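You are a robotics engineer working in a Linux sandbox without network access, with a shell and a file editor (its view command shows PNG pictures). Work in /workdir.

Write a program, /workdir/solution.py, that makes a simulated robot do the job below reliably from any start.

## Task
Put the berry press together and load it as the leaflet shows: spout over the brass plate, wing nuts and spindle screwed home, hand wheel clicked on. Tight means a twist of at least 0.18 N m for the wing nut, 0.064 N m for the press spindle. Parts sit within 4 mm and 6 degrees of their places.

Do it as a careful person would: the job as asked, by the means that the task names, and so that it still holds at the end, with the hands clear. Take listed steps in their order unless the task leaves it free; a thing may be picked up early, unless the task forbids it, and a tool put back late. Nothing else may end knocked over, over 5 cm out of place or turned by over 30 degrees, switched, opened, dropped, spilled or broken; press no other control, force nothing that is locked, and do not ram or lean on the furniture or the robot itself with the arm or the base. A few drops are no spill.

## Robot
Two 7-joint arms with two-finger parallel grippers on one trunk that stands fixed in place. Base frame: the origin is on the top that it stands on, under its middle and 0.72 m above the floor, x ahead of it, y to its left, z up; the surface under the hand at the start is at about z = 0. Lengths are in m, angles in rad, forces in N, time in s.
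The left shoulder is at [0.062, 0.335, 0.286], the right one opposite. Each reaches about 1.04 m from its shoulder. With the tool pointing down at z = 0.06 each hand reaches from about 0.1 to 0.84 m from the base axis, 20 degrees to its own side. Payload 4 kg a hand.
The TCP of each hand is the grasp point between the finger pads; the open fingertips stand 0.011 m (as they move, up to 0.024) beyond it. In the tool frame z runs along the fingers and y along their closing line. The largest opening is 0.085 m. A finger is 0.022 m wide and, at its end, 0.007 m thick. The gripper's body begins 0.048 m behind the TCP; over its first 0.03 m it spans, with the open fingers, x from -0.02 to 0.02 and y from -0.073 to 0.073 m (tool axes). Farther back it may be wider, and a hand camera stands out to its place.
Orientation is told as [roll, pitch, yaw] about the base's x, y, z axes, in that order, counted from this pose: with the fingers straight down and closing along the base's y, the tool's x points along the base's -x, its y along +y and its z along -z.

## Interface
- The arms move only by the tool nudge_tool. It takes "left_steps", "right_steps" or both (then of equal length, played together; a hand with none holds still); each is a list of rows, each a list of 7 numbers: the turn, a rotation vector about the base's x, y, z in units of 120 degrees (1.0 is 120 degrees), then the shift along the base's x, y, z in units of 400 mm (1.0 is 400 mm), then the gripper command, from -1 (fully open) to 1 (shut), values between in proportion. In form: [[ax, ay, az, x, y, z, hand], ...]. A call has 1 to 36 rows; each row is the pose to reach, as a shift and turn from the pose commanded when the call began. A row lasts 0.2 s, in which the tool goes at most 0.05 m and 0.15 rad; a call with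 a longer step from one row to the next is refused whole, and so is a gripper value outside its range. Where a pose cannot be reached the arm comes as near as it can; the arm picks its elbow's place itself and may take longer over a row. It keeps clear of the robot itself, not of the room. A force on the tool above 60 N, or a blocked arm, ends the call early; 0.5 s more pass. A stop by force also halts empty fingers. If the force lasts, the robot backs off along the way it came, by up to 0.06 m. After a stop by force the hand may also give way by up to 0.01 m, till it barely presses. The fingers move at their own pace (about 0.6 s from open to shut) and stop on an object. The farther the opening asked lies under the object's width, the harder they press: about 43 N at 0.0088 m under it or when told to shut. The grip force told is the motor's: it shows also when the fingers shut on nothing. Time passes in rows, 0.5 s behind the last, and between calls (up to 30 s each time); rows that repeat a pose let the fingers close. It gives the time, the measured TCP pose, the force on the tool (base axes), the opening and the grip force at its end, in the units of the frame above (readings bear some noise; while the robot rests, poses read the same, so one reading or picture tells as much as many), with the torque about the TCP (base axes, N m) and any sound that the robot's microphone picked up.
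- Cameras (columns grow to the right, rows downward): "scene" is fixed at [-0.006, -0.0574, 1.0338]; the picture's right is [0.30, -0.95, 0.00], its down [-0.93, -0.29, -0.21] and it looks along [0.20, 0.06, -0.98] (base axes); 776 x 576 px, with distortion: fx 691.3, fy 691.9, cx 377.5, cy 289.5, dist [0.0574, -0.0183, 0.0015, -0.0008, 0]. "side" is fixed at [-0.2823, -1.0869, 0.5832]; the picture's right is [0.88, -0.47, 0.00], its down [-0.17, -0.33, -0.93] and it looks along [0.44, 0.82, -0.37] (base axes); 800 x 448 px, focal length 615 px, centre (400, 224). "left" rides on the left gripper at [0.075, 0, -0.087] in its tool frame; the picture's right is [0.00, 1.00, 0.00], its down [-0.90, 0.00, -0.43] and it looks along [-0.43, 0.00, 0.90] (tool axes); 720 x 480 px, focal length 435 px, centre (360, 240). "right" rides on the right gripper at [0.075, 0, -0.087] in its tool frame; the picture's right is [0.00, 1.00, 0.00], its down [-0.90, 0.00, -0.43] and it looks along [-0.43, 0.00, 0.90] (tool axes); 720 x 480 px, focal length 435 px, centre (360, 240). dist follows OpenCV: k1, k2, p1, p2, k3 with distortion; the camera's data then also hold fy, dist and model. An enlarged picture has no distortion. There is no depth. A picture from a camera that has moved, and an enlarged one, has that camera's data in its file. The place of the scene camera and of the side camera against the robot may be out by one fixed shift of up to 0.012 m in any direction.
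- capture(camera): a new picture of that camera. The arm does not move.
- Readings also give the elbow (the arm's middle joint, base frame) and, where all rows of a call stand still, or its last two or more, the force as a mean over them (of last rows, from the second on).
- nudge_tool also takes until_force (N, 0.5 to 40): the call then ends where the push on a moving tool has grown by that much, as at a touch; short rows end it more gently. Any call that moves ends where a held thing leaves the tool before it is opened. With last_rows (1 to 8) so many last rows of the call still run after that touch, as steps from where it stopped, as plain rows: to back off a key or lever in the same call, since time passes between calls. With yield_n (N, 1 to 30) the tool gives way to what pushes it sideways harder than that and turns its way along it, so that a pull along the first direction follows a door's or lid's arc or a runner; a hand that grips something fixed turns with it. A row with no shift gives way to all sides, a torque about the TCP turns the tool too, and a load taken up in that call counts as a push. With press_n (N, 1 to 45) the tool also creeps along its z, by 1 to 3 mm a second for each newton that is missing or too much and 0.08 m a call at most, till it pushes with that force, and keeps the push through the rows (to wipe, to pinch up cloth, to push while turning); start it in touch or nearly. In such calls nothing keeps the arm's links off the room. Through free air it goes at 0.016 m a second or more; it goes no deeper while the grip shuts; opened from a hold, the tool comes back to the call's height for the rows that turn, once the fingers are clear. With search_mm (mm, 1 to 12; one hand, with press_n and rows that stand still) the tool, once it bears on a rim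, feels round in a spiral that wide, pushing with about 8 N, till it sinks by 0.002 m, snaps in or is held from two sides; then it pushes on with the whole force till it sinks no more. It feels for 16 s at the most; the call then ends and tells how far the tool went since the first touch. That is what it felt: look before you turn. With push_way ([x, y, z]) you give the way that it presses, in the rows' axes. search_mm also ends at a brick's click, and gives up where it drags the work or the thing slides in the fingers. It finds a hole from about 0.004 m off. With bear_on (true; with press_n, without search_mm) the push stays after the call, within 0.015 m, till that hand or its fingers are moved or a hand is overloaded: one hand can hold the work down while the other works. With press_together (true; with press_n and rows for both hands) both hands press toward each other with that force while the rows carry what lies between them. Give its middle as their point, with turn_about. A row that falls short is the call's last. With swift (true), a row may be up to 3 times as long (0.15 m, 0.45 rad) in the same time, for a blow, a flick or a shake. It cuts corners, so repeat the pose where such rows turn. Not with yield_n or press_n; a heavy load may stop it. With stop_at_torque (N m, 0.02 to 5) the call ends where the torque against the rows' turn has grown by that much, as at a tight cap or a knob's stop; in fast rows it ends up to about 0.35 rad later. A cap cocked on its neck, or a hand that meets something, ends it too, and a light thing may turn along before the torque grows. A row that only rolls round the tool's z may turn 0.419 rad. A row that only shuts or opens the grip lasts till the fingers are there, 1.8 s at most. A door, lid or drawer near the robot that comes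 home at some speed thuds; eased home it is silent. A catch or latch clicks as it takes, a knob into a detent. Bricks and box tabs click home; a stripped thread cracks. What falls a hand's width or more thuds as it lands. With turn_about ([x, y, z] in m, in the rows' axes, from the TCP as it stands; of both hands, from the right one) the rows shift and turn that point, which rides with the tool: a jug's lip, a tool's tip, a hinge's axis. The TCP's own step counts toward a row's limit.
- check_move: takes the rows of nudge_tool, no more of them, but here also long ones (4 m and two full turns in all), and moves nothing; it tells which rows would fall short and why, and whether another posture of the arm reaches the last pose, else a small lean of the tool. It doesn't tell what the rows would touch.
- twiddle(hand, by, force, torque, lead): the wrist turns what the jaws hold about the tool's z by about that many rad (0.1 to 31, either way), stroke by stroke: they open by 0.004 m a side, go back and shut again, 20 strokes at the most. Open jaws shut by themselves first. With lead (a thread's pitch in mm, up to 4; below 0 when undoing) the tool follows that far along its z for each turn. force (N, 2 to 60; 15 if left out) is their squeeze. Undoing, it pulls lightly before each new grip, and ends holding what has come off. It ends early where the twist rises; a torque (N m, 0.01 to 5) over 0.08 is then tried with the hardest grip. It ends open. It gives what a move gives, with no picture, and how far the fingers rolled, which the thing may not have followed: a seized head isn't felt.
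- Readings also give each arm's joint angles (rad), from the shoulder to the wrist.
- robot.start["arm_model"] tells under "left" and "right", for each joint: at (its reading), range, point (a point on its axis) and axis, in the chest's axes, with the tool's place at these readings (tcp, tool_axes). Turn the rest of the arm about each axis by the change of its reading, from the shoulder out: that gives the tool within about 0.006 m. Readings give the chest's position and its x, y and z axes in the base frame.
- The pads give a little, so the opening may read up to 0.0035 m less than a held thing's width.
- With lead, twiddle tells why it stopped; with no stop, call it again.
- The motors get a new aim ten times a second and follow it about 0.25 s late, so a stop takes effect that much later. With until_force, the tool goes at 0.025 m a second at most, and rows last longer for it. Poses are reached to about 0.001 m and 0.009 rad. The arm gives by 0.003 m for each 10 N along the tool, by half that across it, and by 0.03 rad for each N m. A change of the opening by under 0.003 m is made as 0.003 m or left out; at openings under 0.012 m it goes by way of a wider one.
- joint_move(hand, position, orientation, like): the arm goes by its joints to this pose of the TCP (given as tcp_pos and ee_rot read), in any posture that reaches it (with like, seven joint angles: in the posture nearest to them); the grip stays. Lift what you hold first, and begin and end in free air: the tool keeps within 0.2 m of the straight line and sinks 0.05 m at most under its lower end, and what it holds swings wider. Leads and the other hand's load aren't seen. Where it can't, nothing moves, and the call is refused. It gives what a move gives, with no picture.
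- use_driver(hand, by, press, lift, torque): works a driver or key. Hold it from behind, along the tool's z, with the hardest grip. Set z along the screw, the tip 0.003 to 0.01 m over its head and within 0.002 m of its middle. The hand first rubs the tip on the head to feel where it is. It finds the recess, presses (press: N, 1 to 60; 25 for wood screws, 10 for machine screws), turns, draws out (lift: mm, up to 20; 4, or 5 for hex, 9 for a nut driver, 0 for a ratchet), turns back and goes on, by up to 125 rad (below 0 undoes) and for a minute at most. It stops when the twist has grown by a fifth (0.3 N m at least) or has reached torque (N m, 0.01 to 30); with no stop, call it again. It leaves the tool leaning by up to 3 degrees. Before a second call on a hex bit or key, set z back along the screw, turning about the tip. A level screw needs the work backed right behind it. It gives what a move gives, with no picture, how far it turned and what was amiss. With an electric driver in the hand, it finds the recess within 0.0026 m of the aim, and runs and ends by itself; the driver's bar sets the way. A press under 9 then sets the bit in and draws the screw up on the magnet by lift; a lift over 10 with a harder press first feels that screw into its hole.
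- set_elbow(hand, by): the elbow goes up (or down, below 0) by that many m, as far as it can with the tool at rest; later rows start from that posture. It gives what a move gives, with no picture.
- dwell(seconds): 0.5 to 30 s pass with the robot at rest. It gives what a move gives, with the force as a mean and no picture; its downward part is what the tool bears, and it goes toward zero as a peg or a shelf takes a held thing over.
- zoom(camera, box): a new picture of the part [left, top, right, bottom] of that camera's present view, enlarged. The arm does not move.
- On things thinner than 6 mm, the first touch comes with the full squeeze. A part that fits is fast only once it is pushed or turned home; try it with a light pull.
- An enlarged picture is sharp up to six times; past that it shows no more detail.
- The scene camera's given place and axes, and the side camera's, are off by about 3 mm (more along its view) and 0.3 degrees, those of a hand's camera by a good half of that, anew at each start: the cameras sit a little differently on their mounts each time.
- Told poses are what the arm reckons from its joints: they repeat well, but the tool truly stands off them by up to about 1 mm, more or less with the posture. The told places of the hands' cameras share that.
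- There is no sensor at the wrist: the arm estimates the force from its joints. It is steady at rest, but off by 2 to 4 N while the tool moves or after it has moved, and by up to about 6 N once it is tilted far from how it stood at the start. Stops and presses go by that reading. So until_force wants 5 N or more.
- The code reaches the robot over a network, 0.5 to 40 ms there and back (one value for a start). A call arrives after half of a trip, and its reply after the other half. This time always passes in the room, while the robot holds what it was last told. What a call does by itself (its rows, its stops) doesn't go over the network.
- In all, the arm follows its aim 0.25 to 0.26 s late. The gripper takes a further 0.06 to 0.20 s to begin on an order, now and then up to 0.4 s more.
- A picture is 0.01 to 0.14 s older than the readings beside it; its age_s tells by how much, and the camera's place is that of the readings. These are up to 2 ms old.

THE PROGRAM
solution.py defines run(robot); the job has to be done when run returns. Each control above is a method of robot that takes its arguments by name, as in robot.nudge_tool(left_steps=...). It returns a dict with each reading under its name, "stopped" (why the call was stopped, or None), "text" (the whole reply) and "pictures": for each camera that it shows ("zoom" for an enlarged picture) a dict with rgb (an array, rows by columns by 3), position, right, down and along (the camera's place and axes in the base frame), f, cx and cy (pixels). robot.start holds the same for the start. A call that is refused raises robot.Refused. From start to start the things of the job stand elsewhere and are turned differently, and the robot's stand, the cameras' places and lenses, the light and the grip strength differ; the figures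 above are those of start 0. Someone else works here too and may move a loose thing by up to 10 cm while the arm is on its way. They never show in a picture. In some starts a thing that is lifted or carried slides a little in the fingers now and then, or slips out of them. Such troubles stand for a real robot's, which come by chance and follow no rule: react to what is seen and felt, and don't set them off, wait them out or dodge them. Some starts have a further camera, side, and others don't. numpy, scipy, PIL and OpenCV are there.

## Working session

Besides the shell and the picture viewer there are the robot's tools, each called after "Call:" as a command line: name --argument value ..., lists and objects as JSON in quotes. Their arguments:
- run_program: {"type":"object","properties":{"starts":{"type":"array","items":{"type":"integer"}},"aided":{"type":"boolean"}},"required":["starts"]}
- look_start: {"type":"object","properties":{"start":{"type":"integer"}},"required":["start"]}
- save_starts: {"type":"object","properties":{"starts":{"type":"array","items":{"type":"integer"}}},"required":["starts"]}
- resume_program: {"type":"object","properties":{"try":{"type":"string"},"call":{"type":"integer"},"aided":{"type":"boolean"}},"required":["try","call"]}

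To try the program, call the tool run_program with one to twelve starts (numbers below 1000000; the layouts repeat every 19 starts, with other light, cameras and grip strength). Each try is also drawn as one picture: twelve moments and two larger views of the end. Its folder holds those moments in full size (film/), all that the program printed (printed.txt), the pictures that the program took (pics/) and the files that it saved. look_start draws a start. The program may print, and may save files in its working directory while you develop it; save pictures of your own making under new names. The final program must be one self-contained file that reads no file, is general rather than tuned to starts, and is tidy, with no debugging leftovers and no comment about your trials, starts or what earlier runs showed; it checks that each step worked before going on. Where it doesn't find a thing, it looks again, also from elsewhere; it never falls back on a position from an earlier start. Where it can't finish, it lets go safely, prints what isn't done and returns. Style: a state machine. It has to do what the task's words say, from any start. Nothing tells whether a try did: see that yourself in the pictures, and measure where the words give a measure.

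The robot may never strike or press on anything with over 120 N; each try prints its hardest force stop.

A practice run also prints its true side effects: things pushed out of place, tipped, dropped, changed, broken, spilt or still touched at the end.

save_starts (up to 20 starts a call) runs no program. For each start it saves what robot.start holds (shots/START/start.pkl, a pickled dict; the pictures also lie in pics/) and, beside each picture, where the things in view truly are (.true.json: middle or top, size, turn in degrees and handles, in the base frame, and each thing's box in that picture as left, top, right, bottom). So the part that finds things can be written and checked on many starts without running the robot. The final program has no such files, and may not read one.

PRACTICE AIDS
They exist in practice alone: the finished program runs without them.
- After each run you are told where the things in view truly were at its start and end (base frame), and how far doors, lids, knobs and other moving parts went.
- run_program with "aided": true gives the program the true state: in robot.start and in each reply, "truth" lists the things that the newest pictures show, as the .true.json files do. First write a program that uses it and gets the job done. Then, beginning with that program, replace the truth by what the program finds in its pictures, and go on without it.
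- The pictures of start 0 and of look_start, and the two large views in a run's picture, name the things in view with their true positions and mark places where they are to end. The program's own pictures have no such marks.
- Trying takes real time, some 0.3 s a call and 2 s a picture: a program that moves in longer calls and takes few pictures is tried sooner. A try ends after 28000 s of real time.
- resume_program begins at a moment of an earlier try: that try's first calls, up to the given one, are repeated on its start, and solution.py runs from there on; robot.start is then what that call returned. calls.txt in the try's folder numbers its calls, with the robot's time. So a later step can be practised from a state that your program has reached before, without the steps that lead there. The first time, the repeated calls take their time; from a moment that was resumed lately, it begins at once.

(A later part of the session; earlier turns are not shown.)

Call:
run_program --starts '[0,1,2,3,4,5,7,9,10,13,14,16]' --aided true

```text
start 0: the program ran to its end; ended at 923 s after 653 calls; force stops 0; side effects: none; picture: runs/024_start0/film.png
truly, at the start (base frame, m): press foot middle [0.298, -0.034, 0.07], turned -92.0 degrees; juice pan middle [0.364, 0.184, 0.022], turned 174.0 degrees; strainer plate middle [0.209, 0.131, 0.015], turned -17.0 degrees; slatted cage middle [0.215, 0.292, 0.04], turned 26.0 degrees; berry pouch middle [0.214, -0.212, 0.025], turned 1.0 degrees; press plate middle [0.168, -0.3, 0.012], turned -87.0 degrees; thrust block middle [0.244, -0.31, 0.021], turned 135.0 degrees; press yoke middle [0.392, -0.249, 0.019], turned 172.0 degrees; wing nut middle [0.313, -0.422, 0.02], turned 4.0 degrees; wing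 nut middle [0.392, -0.19, 0.01], turned -52.0 degrees; press spindle middle [0.476, -0.336, 0.017], turned -22.0 degrees; hand wheel middle [0.486, 0.251, 0.019], turned 1.0 degrees; right berry press parts board middle [0.344, -0.315, 0.019], turned -103.0 degrees; berry press leaflet middle [0.623, -0.021, 0.133], turned -90.0 degrees; left berry press parts board middle [0.355, 0.239, 0.005], turned -88.0 degrees
truly, at the end (base frame, m): press foot middle [0.297, -0.034, 0.07], turned -92.0 degrees; juice pan middle [0.291, -0.035, 0.026], turned -93.0 degrees; strainer plate middle [0.303, -0.036, 0.025], turned -35.0 degrees; slatted cage middle [0.303, -0.036, 0.052], turned 52.0 degrees; berry pouch middle [0.304, -0.035, 0.05], turned -77.0 degrees; press plate middle [0.304, -0.036, 0.08], turned -163.0 degrees; thrust block middle [0.304, -0.035, 0.089], turned -172.0 degrees; press yoke middle [0.304, -0.035, 0.121], turned -92.0 degrees; wing nut middle [0.307, 0.034, 0.133], turned -109.0 degrees; wing nut middle [0.302, -0.104, 0.133], turned 50.0 degrees; press spindle middle [0.304, -0.035, 0.137], turned 9.0 degrees; hand wheel middle [0.304, -0.035, 0.169], turned -67.0 degrees; right berry press parts board middle [0.343, -0.315, 0.019], turned -103.0 degrees; left berry press parts board middle [0.355, 0.239, 0.005], turned -88.0 degrees; berry press leaflet middle [0.623, -0.021, 0.133], turned -90.0 degrees
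The press is together and loaded.
fitted 11/11 real 1513 cpu 133

start 1: the program ran to its end; ended at 888 s after 619 calls; force stops 0; side effects: none; picture: runs/024_start1/film.png
truly, at the start (base frame, m): press foot middle [0.214, 0.059, 0.07], turned -179.0 degrees; juice pan middle [0.38, 0.223, 0.022], turned -101.0 degrees; strainer plate middle [0.217, 0.226, 0.017], turned -175.0 degrees; slatted cage middle [0.164, 0.431, 0.036], turned -78.0 degrees; berry pouch middle [0.207, -0.084, 0.028], turned -23.0 degrees; press plate middle [0.195, -0.355, 0.012], turned 17.0 degrees; thrust block middle [0.13, -0.214, 0.011], turned 42.0 degrees; press yoke middle [0.435, -0.269, 0.019], turned 106.0 degrees; wing nut middle [0.276, -0.198, 0.02], turned 97.0 degrees; wing nut middle [0.263, -0.301, 0.02], turned -26.0 degrees; press spindle middle [0.332, -0.301, 0.019], turned -31.0 degrees; hand wheel middle [0.4, 0.403, 0.019], turned -90.0 degrees; berry press leaflet middle [0.572, 0.07, 0.133], turned -90.0 degrees; left berry press parts board middle [0.31, 0.323, 0.005], turned -90.0 degrees; right berry press parts board middle [0.297, -0.19, 0.019], turned -90.0 degrees
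truly, at the end (base frame, m): press foot middle [0.214, 0.06, 0.07], turned -179.0 degrees; juice pan middle [0.214, 0.067, 0.026], turned -179.0 degrees; strainer plate middle [0.215, 0.054, 0.025], turned 167.0 degrees; slatted cage middle [0.215, 0.053, 0.052], turned -101.0 degrees; berry pouch middle [0.215, 0.054, 0.05], turned -41.0 degrees; press plate middle [0.215, 0.053, 0.08], turned -70.0 degrees; thrust block middle [0.216, 0.052, 0.089], turned -12.0 degrees; press yoke middle [0.214, 0.053, 0.121], turned -179.0 degrees; wing nut middle [0.283, 0.054, 0.133], turned 146.0 degrees; wing nut middle [0.145, 0.052, 0.133], turned 112.0 degrees; press spindle middle [0.214, 0.053, 0.137], turned 38.0 degrees; hand wheel middle [0.214, 0.053, 0.169], turned -158.0 degrees; right berry press parts board middle [0.297, -0.19, 0.019], turned -90.0 degrees; left berry press parts board middle [0.31, 0.323, 0.005], turned -90.0 degrees
The press is together and loaded.
fitted 11/11 real 1446 cpu 137

start 2: the program ran to its end; ended at 931 s after 630 calls; force stops 0; side effects: none; picture: runs/024_start2/film.png
truly, at the start (base frame, m): press foot middle [0.317, 0.103, 0.07], turned -159.0 degrees; juice pan middle [0.37, 0.319, 0.022], turned -154.0 degrees; strainer plate middle [0.24, 0.277, 0.017], turned -88.0 degrees; slatted cage middle [0.186, 0.443, 0.036], turned 126.0 degrees; berry pouch middle [0.197, -0.058, 0.023], turned 56.0 degrees; press plate middle [0.165, -0.166, 0.012], turned 51.0 degrees; thrust block middle [0.201, -0.308, 0.011], turned 3.0 degrees; press yoke middle [0.325, -0.139, 0.019], turned -54.0 degrees; wing nut middle [0.453, -0.249, 0.02], turned 70.0 degrees; wing nut middle [0.432, -0.185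, 0.02], turned -74.0 degrees; press spindle middle [0.496, 0.007, 0.013], turned 70.0 degrees; hand wheel middle [0.477, 0.479, 0.019], turned -32.0 degrees; right berry press parts board middle [0.357, -0.145, 0.019], turned -90.0 degrees; left berry press parts board middle [0.357, 0.383, 0.005], turned -87.0 degrees; berry press leaflet middle [0.622, 0.12, 0.133], turned -90.0 degrees
truly, at the end (base frame, m): press foot middle [0.317, 0.103, 0.07], turned -159.0 degrees; juice pan middle [0.315, 0.108, 0.026], turned -159.0 degrees; strainer plate middle [0.319, 0.095, 0.025], turned -111.0 degrees; slatted cage middle [0.32, 0.095, 0.052], turned 121.0 degrees; berry pouch middle [0.32, 0.097, 0.05], turned 91.0 degrees; press plate middle [0.32, 0.095, 0.08], turned 85.0 degrees; thrust block middle [0.32, 0.095, 0.089], turned -1.0 degrees; press yoke middle [0.319, 0.096, 0.121], turned 21.0 degrees; wing nut middle [0.384, 0.121, 0.133], turned -121.0 degrees; wing nut middle [0.255, 0.072, 0.133], turned 163.0 degrees; press spindle middle [0.319, 0.096, 0.137], turned -119.0 degrees; hand wheel middle [0.319, 0.096, 0.169], turned -85.0 degrees; right berry press parts board middle [0.357, -0.145, 0.019], turned -90.0 degrees; berry press leaflet middle [0.622, 0.12, 0.133], turned -90.0 degrees; left berry press parts board middle [0.357, 0.383, 0.005], turned -87.0 degrees
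The press is together and loaded.
fitted 11/11 real 1530 cpu 138

start 3: the program ran to its end; ended at 1193 s after 800 calls; force stops 0; side effects: none; picture: runs/024_start3/film.png
truly, at the start (base frame, m): press foot middle [0.279, -0.042, 0.07], turned -167.0 degrees; juice pan middle [0.352, 0.169, 0.022], turned -50.0 degrees; strainer plate middle [0.204, 0.19, 0.015], turned 80.0 degrees; slatted cage middle [0.197, 0.334, 0.036], turned 134.0 degrees; berry pouch middle [0.248, -0.221, 0.028], turned -113.0 degrees; press plate middle [0.253, -0.458, 0.012], turned -16.0 degrees; thrust block middle [0.179, -0.363, 0.011], turned -56.0 degrees; press yoke middle [0.351, -0.409, 0.019], turned -77.0 degrees; wing nut middle [0.473, -0.266, 0.02], turned -40.0 degrees; wing nut middle [0.399, -0.236, 0.02], turned -116.0 degrees; press spindle middle [0.379, -0.143, 0.011], turned 90.0 degrees; hand wheel middle [0.376, 0.368, 0.015], turned -76.0 degrees; berry press leaflet middle [0.622, -0.03, 0.133], turned -90.0 degrees; left berry press parts board middle [0.357, 0.235, 0.005], turned -90.0 degrees; right berry press parts board middle [0.369, -0.303, 0.019], turned -90.0 degrees
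truly, at the end (base frame, m): press foot middle [0.278, -0.042, 0.07], turned -168.0 degrees; juice pan middle [0.277, -0.036, 0.026], turned -166.0 degrees; strainer plate middle [0.279, -0.048, 0.025], turned 68.0 degrees; slatted cage middle [0.279, -0.048, 0.052], turned -77.0 degrees; berry pouch middle [0.28, -0.048, 0.05], turned -80.0 degrees; press plate middle [0.28, -0.048, 0.08], turned 66.0 degrees; thrust block middle [0.28, -0.048, 0.089], turned -115.0 degrees; press yoke middle [0.28, -0.048, 0.121], turned 12.0 degrees; wing nut middle [0.212, -0.063, 0.133], turned 71.0 degrees; wing nut middle [0.347, -0.034, 0.133], turned 62.0 degrees; press spindle middle [0.28, -0.048, 0.137], turned -139.0 degrees; hand wheel middle [0.28, -0.048, 0.169], turned -79.0 degrees; right berry press parts board middle [0.369, -0.303, 0.019], turned -90.0 degrees; left berry press parts board middle [0.357, 0.235, 0.005], turned -90.0 degrees; berry press leaflet middle [0.622, -0.03, 0.133], turned -90.0 degrees
117 pick Setback: the slatted cage is no longer where it was seen.
180 carry Setback: the left arm did not arrive (stopped in row 7 (left hand): the held thing left the tool; the commanded pose is now the measured one).
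269 pick Setback: the berry pouch did not come up with the hand.
The press is together and loaded.
fitted 11/11 real 1807 cpu 230

start 4: the program ran to its end; ended at 1805 s after 1209 calls; force stops 0; side effects: none; picture: runs/024_start4/film.png
truly, at the start (base frame, m): press foot middle [0.317, 0.02, 0.07], turned -90.0 degrees; juice pan middle [0.402, 0.221, 0.022], turned -155.0 degrees; strainer plate middle [0.225, 0.217, 0.017], turned 161.0 degrees; slatted cage middle [0.208, 0.353, 0.04], turned -150.0 degrees; berry pouch middle [0.178, -0.194, 0.018], turned 80.0 degrees; press plate middle [0.193, -0.325, 0.017], turned 25.0 degrees; thrust block middle [0.206, -0.397, 0.011], turned -13.0 degrees; press yoke middle [0.347, -0.308, 0.019], turned -120.0 degrees; wing nut middle [0.512, -0.218, 0.01], turned -154.0 degrees; wing nut middle [0.338, -0.111, 0.011], turned -93.0 degrees; press spindle middle [0.454, -0.358, 0.017], turned -151.0 degrees; hand wheel middle [0.411, 0.412, 0.019], turned 11.0 degrees; berry press leaflet middle [0.622, 0.02, 0.133], turned -90.0 degrees; left berry press parts board middle [0.322, 0.298, 0.005], turned -87.0 degrees; right berry press parts board middle [0.357, -0.245, 0.019], turned -90.0 degrees
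truly, at the end (base frame, m): press foot middle [0.317, 0.02, 0.07], turned -90.0 degrees; juice pan middle [0.31, 0.02, 0.026], turned -89.0 degrees; strainer plate middle [0.323, 0.02, 0.025], turned 147.0 degrees; slatted cage middle [0.324, 0.02, 0.052], turned -37.0 degrees; berry pouch middle [0.325, 0.019, 0.05], turned 105.0 degrees; press plate middle [0.324, 0.02, 0.08], turned -54.0 degrees; thrust block middle [0.324, 0.02, 0.089], turned 114.0 degrees; press yoke middle [0.324, 0.019, 0.121], turned -90.0 degrees; wing nut middle [0.324, 0.089, 0.133], turned 80.0 degrees; wing nut middle [0.324, -0.049, 0.133], turned -125.0 degrees; press spindle middle [0.324, 0.019, 0.137], turned 127.0 degrees; hand wheel middle [0.324, 0.019, 0.169], turned -42.0 degrees; left berry press parts board middle [0.322, 0.298, 0.005], turned -87.0 degrees; berry press leaflet middle [0.622, 0.02, 0.133], turned -90.0 degrees; right berry press parts board middle [0.357, -0.245, 0.019], turned -90.0 degrees
58 pick Setback: the juice pan did not come up with the hand.
218 pick Setback: the berry pouch did not come up with the hand.
430 hand_over Setback: the wing nut cannot be passed on and has to be put down.
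454 hand_over Setback: the wing nut cannot be passed on and has to be put down.
611 hand_over Setback: the wing nut cannot be passed on and has to be put down.
804 lower Setback: the press spindle does not go down into its place.
824 aim Setback: the press spindle is not to be seen where it was expected.
939 lower Setback: the press spindle does not go down into its place.
959 aim Setback: the press spindle is not to be seen where it was expected.
1117 carry Setback: the left arm did not arrive (stopped in row 4 (left hand): the held thing left the tool; the commanded pose is now the measured one).
The press is together and loaded.
fitted 11/11 real 2637 cpu 447

start 5: the program ran to its end; ended at 1312 s after 922 calls; force stops 1, the hardest at 60 N; side effects: none; picture: runs/024_start5/film.png
truly, at the start (base frame, m): press foot middle [0.362, -0.056, 0.07], turned 96.0 degrees; juice pan middle [0.423, 0.163, 0.022], turned -171.0 degrees; strainer plate middle [0.168, 0.149, 0.007], turned -50.0 degrees; slatted cage middle [0.209, 0.289, 0.038], turned 52.0 degrees; berry pouch middle [0.225, -0.185, 0.028], turned -114.0 degrees; press plate middle [0.191, -0.405, 0.017], turned 136.0 degrees; thrust block middle [0.183, -0.301, 0.011], turned 27.0 degrees; press yoke middle [0.328, -0.397, 0.019], turned 98.0 degrees; wing nut middle [0.512, -0.347, 0.008], turned 76.0 degrees; wing nut middle [0.443, -0.276, 0.02], turned -166.0 degrees; press spindle middle [0.507, -0.384, 0.019], turned 18.0 degrees; hand wheel middle [0.447, 0.344, 0.019], turned 7.0 degrees; berry press leaflet middle [0.618, -0.032, 0.133], turned -89.0 degrees; right berry press parts board middle [0.357, -0.295, 0.019], turned -90.0 degrees; left berry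 press parts board middle [0.361, 0.244, 0.005], turned -91.0 degrees
truly, at the end (base frame, m): press foot middle [0.362, -0.056, 0.07], turned 95.0 degrees; juice pan middle [0.368, -0.055, 0.026], turned 95.0 degrees; strainer plate middle [0.356, -0.057, 0.025], turned -25.0 degrees; slatted cage middle [0.356, -0.057, 0.052], turned 143.0 degrees; berry pouch middle [0.355, -0.056, 0.05], turned -91.0 degrees; press plate middle [0.357, -0.057, 0.08], turned 179.0 degrees; thrust block middle [0.357, -0.057, 0.089], turned -66.0 degrees; press yoke middle [0.355, -0.056, 0.121], turned -84.0 degrees; wing nut middle [0.348, 0.012, 0.133], turned -130.0 degrees; wing nut middle [0.361, -0.125, 0.133], turned -40.0 degrees; press spindle middle [0.355, -0.056, 0.137], turned 60.0 degrees; hand wheel middle [0.355, -0.056, 0.169], turned -44.0 degrees; right berry press parts board middle [0.357, -0.295, 0.019], turned -90.0 degrees; berry press leaflet middle [0.618, -0.032, 0.133], turned -89.0 degrees; left berry press parts board middle [0.361, 0.244, 0.005], turned -91.0 degrees
306 shove Setback: the wing nut had to be pushed into the open.
479 shove Setback: the wing nut had to be pushed into the open.
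536 shove Setback: the wing nut had to be pushed into the open.
596 pick Setback: the fingers did not close on the wing nut.
617 pick Setback: the fingers did not close on the wing nut.
REFUSED nudge_tool was refused: row 1 steps farther than a row can; nothing moved
680 screw Setback: nudge_tool was refused: row 1 steps farther than a row can; nothing moved.
The press is together and loaded.
fitted 11/11 real 1895 cpu 197

start 7: the program ran to its end; ended at 1532 s after 980 calls; force stops 0; side effects: none; picture: runs/024_start7/film.png
truly, at the start (base frame, m): press foot middle [0.344, 0.129, 0.07], turned -111.0 degrees; juice pan middle [0.352, 0.378, 0.022], turned 56.0 degrees; strainer plate middle [0.197, 0.32, 0.014], turned -177.0 degrees; slatted cage middle [0.171, 0.468, 0.036], turned 35.0 degrees; berry pouch middle [0.2, -0.04, 0.024], turned 54.0 degrees; press plate middle [0.221, -0.263, 0.022], turned -165.0 degrees; thrust block middle [0.203, -0.179, 0.016], turned -169.0 degrees; press yoke middle [0.342, -0.145, 0.019], turned -90.0 degrees; wing nut middle [0.291, -0.003, 0.007], turned -157.0 degrees; wing nut middle [0.39, -0.014, 0.01], turned 161.0 degrees; press spindle middle [0.588, -0.154, 0.012], turned -18.0 degrees; hand wheel middle [0.364, 0.514, 0.019], turned 151.0 degrees; left berry press parts board middle [0.349, 0.408, 0.005], turned -83.0 degrees; right berry press parts board middle [0.357, -0.145, 0.019], turned -90.0 degrees; berry press leaflet middle [0.616, 0.162, 0.133], turned -90.0 degrees
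truly, at the end (base frame, m): press foot middle [0.344, 0.129, 0.07], turned -111.0 degrees; juice pan middle [0.338, 0.132, 0.026], turned -111.0 degrees; strainer plate middle [0.35, 0.127, 0.025], turned -123.0 degrees; slatted cage middle [0.35, 0.126, 0.052], turned -113.0 degrees; berry pouch middle [0.35, 0.126, 0.05], turned 64.0 degrees; press plate middle [0.351, 0.127, 0.08], turned -134.0 degrees; thrust block middle [0.351, 0.127, 0.089], turned 148.0 degrees; press yoke middle [0.351, 0.126, 0.121], turned -111.0 degrees; wing nut middle [0.326, 0.063, 0.133], turned -117.0 degrees; wing nut middle [0.375, 0.191, 0.133], turned -109.0 degrees; press spindle middle [0.351, 0.126, 0.137], turned 179.0 degrees; hand wheel middle [0.351, 0.126, 0.169], turned 84.0 degrees; berry press leaflet middle [0.616, 0.162, 0.133], turned -90.0 degrees; left berry press parts board middle [0.349, 0.408, 0.005], turned -83.0 degrees; right berry press parts board middle [0.357, -0.145, 0.019], turned -90.0 degrees
414 shove Setback: the wing nut had to be pushed into the open.
475 shove Setback: the wing nut had to be pushed into the open.
532 shove Setback: the wing nut had to be pushed into the open.
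593 shove Setback: the wing nut had to be pushed into the open.
   found wing nut False err 99 true [0.298, 0.022, 0.008] 90 leads [2, 24, 15]
649 shove Setback: the wing nut had to be pushed into the open.
   found wing nut False err 99 true [0.277, 0.019, 0.008] 90 leads [6, 22, 33]
709 pick Setback: the fingers did not close on the wing nut.
732 hand_over Setback: the wing nut cannot be passed on and has to be put down.
The press is together and loaded.
fitted 11/11 real 2161 cpu 289

start 9: the program ran to its end; ended at 702 s after 522 calls; force stops 0; side effects: none; picture: runs/024_start9/film.png
truly, at the start (base frame, m): press foot middle [0.235, -0.04, 0.07], turned -23.0 degrees; juice pan middle [0.314, 0.316, 0.022], turned 88.0 degrees; strainer plate middle [0.255, 0.17, 0.017], turned -117.0 degrees; slatted cage middle [0.169, 0.315, 0.035], turned -136.0 degrees; berry pouch middle [0.2, -0.2, 0.024], turned -122.0 degrees; press plate middle [0.262, -0.303, 0.022], turned -90.0 degrees; thrust block middle [0.208, -0.401, 0.018], turned 54.0 degrees; press yoke middle [0.342, -0.295, 0.019], turned -90.0 degrees; wing nut middle [0.507, -0.305, 0.013], turned -12.0 degrees; wing nut middle [0.475, -0.216, 0.02], turned -166.0 degrees; press spindle middle [0.457, -0.422, 0.015], turned -54.0 degrees; hand wheel middle [0.456, 0.168, 0.019], turned 11.0 degrees; berry press leaflet middle [0.629, 0.0, 0.133], turned -90.0 degrees; right berry press parts board middle [0.357, -0.295, 0.019], turned -90.0 degrees; left berry press parts board middle [0.349, 0.276, 0.005], turned -86.0 degrees
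truly, at the end (base frame, m): press foot middle [0.235, -0.04, 0.07], turned -23.0 degrees; juice pan middle [0.233, -0.044, 0.026], turned -23.0 degrees; strainer plate middle [0.238, -0.034, 0.025], turned -141.0 degrees; slatted cage middle [0.238, -0.034, 0.052], turned -108.0 degrees; berry pouch middle [0.237, -0.032, 0.05], turned -145.0 degrees; press plate middle [0.239, -0.034, 0.08], turned -36.0 degrees; thrust block middle [0.238, -0.034, 0.089], turned -88.0 degrees; press yoke middle [0.238, -0.034, 0.121], turned 157.0 degrees; wing nut middle [0.48, -0.314, 0.02], turned -1.0 degrees; wing nut middle [0.475, -0.216, 0.02], turned -166.0 degrees; press spindle middle [0.457, -0.422, 0.015], turned -39.0 degrees; hand wheel middle [0.456, 0.168, 0.019], turned 11.0 degrees; right berry press parts board middle [0.357, -0.295, 0.019], turned -90.0 degrees; left berry press parts board middle [0.349, 0.276, 0.005], turned -86.0 degrees
319 hand_over Setback: the wing nut cannot be passed on and has to be put down.
343 hand_over Setback: the wing nut cannot be passed on and has to be put down.
367 hand_over Setback: the wing nut cannot be passed on and has to be put down.
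391 hand_over Setback: the wing nut cannot be passed on and has to be put down.
415 hand_over Setback: the wing nut cannot be passed on and has to be put down.
440 hand_over Setback: the wing nut cannot be passed on and has to be put down.
465 hand_over Setback: the wing nut cannot be passed on and has to be put down.
490 hand_over Setback: the wing nut cannot be passed on and has to be put down.
515 carry Setback: the right arm finds no way to bring the wing nut to the press.
Not done: wing nut, wing nut, press spindle, hand wheel.
fitted 7/11 real 1068 cpu 138

start 10: the program ran to its end; ended at 1213 s after 755 calls; force stops 0; side effects: none; picture: runs/024_start10/film.png
truly, at the start (base frame, m): press foot middle [0.318, -0.02, 0.07], turned 144.0 degrees; juice pan middle [0.378, 0.22, 0.022], turned -25.0 degrees; strainer plate middle [0.209, 0.206, 0.017], turned -92.0 degrees; slatted cage middle [0.204, 0.368, 0.036], turned -101.0 degrees; berry pouch middle [0.252, -0.192, 0.028], turned 78.0 degrees; press plate middle [0.173, -0.375, 0.012], turned -27.0 degrees; thrust block middle [0.189, -0.301, 0.011], turned 66.0 degrees; press yoke middle [0.327, -0.35, 0.019], turned 99.0 degrees; wing nut middle [0.351, -0.152, 0.007], turned -169.0 degrees; wing nut middle [0.509, -0.278, 0.012], turned -44.0 degrees; press spindle middle [0.428, -0.42, 0.015], turned -135.0 degrees; hand wheel middle [0.319, 0.365, 0.016], turned -173.0 degrees; berry press leaflet middle [0.622, -0.03, 0.133], turned -90.0 degrees; right berry press parts board middle [0.357, -0.295, 0.019], turned -90.0 degrees; left berry press parts board middle [0.348, 0.235, 0.005], turned -94.0 degrees
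truly, at the end (base frame, m): press foot middle [0.318, -0.02, 0.07], turned 144.0 degrees; juice pan middle [0.322, -0.015, 0.026], turned 144.0 degrees; strainer plate middle [0.315, -0.025, 0.025], turned -77.0 degrees; slatted cage middle [0.314, -0.026, 0.052], turned -132.0 degrees; berry pouch middle [0.314, -0.026, 0.05], turned 94.0 degrees; press plate middle [0.314, -0.026, 0.08], turned -117.0 degrees; thrust block middle [0.315, -0.026, 0.089], turned 0.0 degrees; press yoke middle [0.314, -0.026, 0.121], turned 144.0 degrees; wing nut middle [0.4, -0.143, 0.008], turned -93.0 degrees; wing nut middle [0.37, -0.066, 0.133], turned -132.0 degrees; press spindle middle [0.427, -0.42, 0.015], turned -136.0 degrees; hand wheel middle [0.319, 0.365, 0.016], turned -173.0 degrees; right berry press parts board middle [0.357, -0.295, 0.019], turned -90.0 degrees
310 hand_over Setback: the wing nut cannot be passed on and has to be put down.
330 pick Setback: the wing nut is no longer where it was seen.
507 shove Setback: the wing nut had to be pushed into the open.
567 pick Setback: the fingers did not close on the wing nut.
589 pick Setback: the fingers did not close on the wing nut.
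610 pick Setback: the fingers did not close on the wing nut.
631 pick Setback: the fingers did not close on the wing nut.
652 pick Setback: the fingers did not close on the wing nut.
675 pick Setback: the fingers did not close on the wing nut.
693 shove Setback: the wing nut had to be pushed into the open.
751 shove Setback: the wing nut had to be pushed into the open.
Not done: wing nut, press spindle, hand wheel.
fitted 8/11 real 1695 cpu 257

start 13: the program ran to its end; ended at 1361 s after 968 calls; force stops 0; side effects: none; picture: runs/024_start13/film.png
truly, at the start (base frame, m): press foot middle [0.402, -0.087, 0.07], turned 94.0 degrees; juice pan middle [0.422, 0.139, 0.022], turned -147.0 degrees; strainer plate middle [0.187, 0.208, 0.013], turned -1.0 degrees; slatted cage middle [0.239, 0.338, 0.036], turned 25.0 degrees; berry pouch middle [0.167, -0.301, 0.018], turned 3.0 degrees; press plate middle [0.252, -0.386, 0.022], turned 64.0 degrees; thrust block middle [0.236, -0.48, 0.016], turned -47.0 degrees; press yoke middle [0.374, -0.374, 0.019], turned -69.0 degrees; wing nut middle [0.524, -0.41, 0.007], turned -86.0 degrees; wing nut middle [0.484, -0.242, 0.02], turned -154.0 degrees; press spindle middle [0.52, -0.34, 0.016], turned 45.0 degrees; hand wheel middle [0.396, 0.317, 0.016], turned -167.0 degrees; berry press leaflet middle [0.622, -0.08, 0.133], turned -90.0 degrees; right berry press parts board middle [0.357, -0.345, 0.019], turned -90.0 degrees; left berry press parts board middle [0.356, 0.189, 0.005], turned -92.0 degrees
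truly, at the end (base frame, m): press foot middle [0.402, -0.087, 0.07], turned 95.0 degrees; juice pan middle [0.408, -0.087, 0.026], turned 94.0 degrees; strainer plate middle [0.396, -0.088, 0.025], turned -27.0 degrees; slatted cage middle [0.396, -0.088, 0.052], turned 97.0 degrees; berry pouch middle [0.395, -0.088, 0.05], turned -89.0 degrees; press plate middle [0.396, -0.087, 0.08], turned 138.0 degrees; thrust block middle [0.396, -0.087, 0.089], turned 78.0 degrees; press yoke middle [0.396, -0.087, 0.121], turned 94.0 degrees; wing nut middle [0.39, -0.019, 0.133], turned 71.0 degrees; wing nut middle [0.401, -0.156, 0.133], turned 44.0 degrees; press spindle middle [0.396, -0.087, 0.137], turned 144.0 degrees; hand wheel middle [0.396, -0.087, 0.169], turned 30.0 degrees; berry press leaflet middle [0.622, -0.08, 0.133], turned -90.0 degrees; left berry press parts board middle [0.356, 0.189, 0.005], turned -92.0 degrees; right berry press parts board middle [0.357, -0.345, 0.019], turned -90.0 degrees
52 pick Setback: the juice pan is no longer where it was seen.
185 carry Setback: the left arm did not arrive (stopped in row 4 (left hand): the held thing left the tool; the commanded pose is now the measured one).
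557 shove Setback: the wing nut had to be pushed into the open.
618 pick Setback: the fingers did not close on the wing nut.
846 lower Setback: the press spindle does not go down into its place.
The press is together and loaded.
fitted 11/11 real 2013 cpu 217

start 14: the program ran to its end; ended at 1301 s after 868 calls; force stops 0; side effects: none; picture: runs/024_start14/film.png
truly, at the start (base frame, m): press foot middle [0.308, -0.041, 0.07], turned 160.0 degrees; juice pan middle [0.413, 0.173, 0.022], turned -148.0 degrees; strainer plate middle [0.202, 0.167, 0.017], turned 163.0 degrees; slatted cage middle [0.196, 0.356, 0.035], turned -128.0 degrees; berry pouch middle [0.181, -0.192, 0.018], turned 83.0 degrees; press plate middle [0.172, -0.4, 0.012], turned 38.0 degrees; thrust block middle [0.276, -0.36, 0.021], turned -80.0 degrees; press yoke middle [0.397, -0.424, 0.017], turned 12.0 degrees; wing nut middle [0.38, -0.335, 0.02], turned 135.0 degrees; wing nut middle [0.488, -0.353, 0.02], turned -101.0 degrees; press spindle middle [0.368, -0.147, 0.011], turned 123.0 degrees; hand wheel middle [0.404, 0.355, 0.015], turned -2.0 degrees; right berry press parts board middle [0.357, -0.295, 0.019], turned -90.0 degrees; berry press leaflet middle [0.626, -0.035, 0.133], turned -91.0 degrees; left berry press parts board middle [0.348, 0.225, 0.005], turned -93.0 degrees
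truly, at the end (base frame, m): press foot middle [0.308, -0.041, 0.07], turned 160.0 degrees; juice pan middle [0.31, -0.035, 0.026], turned 160.0 degrees; strainer plate middle [0.306, -0.047, 0.025], turned 132.0 degrees; slatted cage middle [0.306, -0.047, 0.052], turned -86.0 degrees; berry pouch middle [0.305, -0.046, 0.05], turned 114.0 degrees; press plate middle [0.307, -0.046, 0.08], turned 140.0 degrees; thrust block middle [0.307, -0.046, 0.089], turned -70.0 degrees; press yoke middle [0.305, -0.046, 0.121], turned -20.0 degrees; wing nut middle [0.24, -0.023, 0.133], turned -140.0 degrees; wing nut middle [0.37, -0.071, 0.133], turned 52.0 degrees; press spindle middle [0.305, -0.046, 0.137], turned 104.0 degrees; hand wheel middle [0.305, -0.046, 0.169], turned -170.0 degrees; right berry press parts board middle [0.357, -0.295, 0.019], turned -90.0 degrees; left berry press parts board middle [0.348, 0.225, 0.005], turned -93.0 degrees; berry press leaflet middle [0.626, -0.035, 0.133], turned -91.0 degrees
405 carry Setback: the right arm did not arrive (stopped in row 5 (right hand): the held thing left the tool; the commanded pose is now the measured one).
609 hand_over Setback: the right arm did not arrive (stopped in row 1 (right hand): the held thing left the tool; the commanded pose is now the measured one).
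669 pick Setback: the press spindle has shifted.
705 hand_over Setback: the fingers met something on the way to the press spindle.
The press is together and loaded.
fitted 11/11 real 2047 cpu 316

start 16: the program ran to its end; ended at 1115 s after 779 calls; force stops 0; side effects: none; picture: runs/024_start16/film.png
truly, at the start (base frame, m): press foot middle [0.351, -0.021, 0.07], turned -100.0 degrees; juice pan middle [0.419, 0.188, 0.022], turned -149.0 degrees; strainer plate middle [0.241, 0.171, 0.017], turned 71.0 degrees; slatted cage middle [0.231, 0.374, 0.036], turned -118.0 degrees; berry pouch middle [0.163, -0.208, 0.018], turned 63.0 degrees; press plate middle [0.262, -0.303, 0.022], turned -90.0 degrees; thrust block middle [0.231, -0.374, 0.021], turned 147.0 degrees; press yoke middle [0.356, -0.326, 0.019], turned -98.0 degrees; wing nut middle [0.365, -0.151, 0.008], turned 9.0 degrees; wing nut middle [0.484, -0.248, 0.02], turned 64.0 degrees; press spindle middle [0.463, -0.361, 0.022], turned 111.0 degrees; hand wheel middle [0.494, 0.317, 0.019], turned -96.0 degrees; berry press leaflet middle [0.621, -0.056, 0.133], turned -89.0 degrees; right berry press parts board middle [0.357, -0.295, 0.019], turned -90.0 degrees; left berry press parts board middle [0.355, 0.241, 0.005], turned -94.0 degrees
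truly, at the end (base frame, m): press foot middle [0.351, -0.021, 0.07], turned -100.0 degrees; juice pan middle [0.345, -0.021, 0.026], turned -101.0 degrees; strainer plate middle [0.356, -0.024, 0.025], turned 55.0 degrees; slatted cage middle [0.357, -0.024, 0.052], turned 149.0 degrees; berry pouch middle [0.358, -0.022, 0.05], turned 63.0 degrees; press plate middle [0.357, -0.023, 0.08], turned -43.0 degrees; thrust block middle [0.358, -0.023, 0.089], turned -152.0 degrees; press yoke middle [0.358, -0.024, 0.121], turned -100.0 degrees; wing nut middle [0.346, -0.09, 0.133], turned 43.0 degrees; wing nut middle [0.369, 0.045, 0.133], turned 147.0 degrees; press spindle middle [0.358, -0.024, 0.137], turned 62.0 degrees; hand wheel middle [0.358, -0.024, 0.169], turned -109.0 degrees; berry press leaflet middle [0.621, -0.056, 0.133], turned -89.0 degrees; right berry press parts board middle [0.357, -0.295, 0.019], turned -90.0 degrees; left berry press parts board middle [0.355, 0.241, 0.005], turned -94.0 degrees
54 pick Setback: the juice pan is no longer where it was seen.
REFUSED nudge_tool was refused: row 1 steps farther than a row can; nothing moved
518 screw Setback: nudge_tool was refused: row 1 steps farther than a row can; nothing moved.
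The press is together and loaded.
fitted 11/11 real 1722 cpu 166
```

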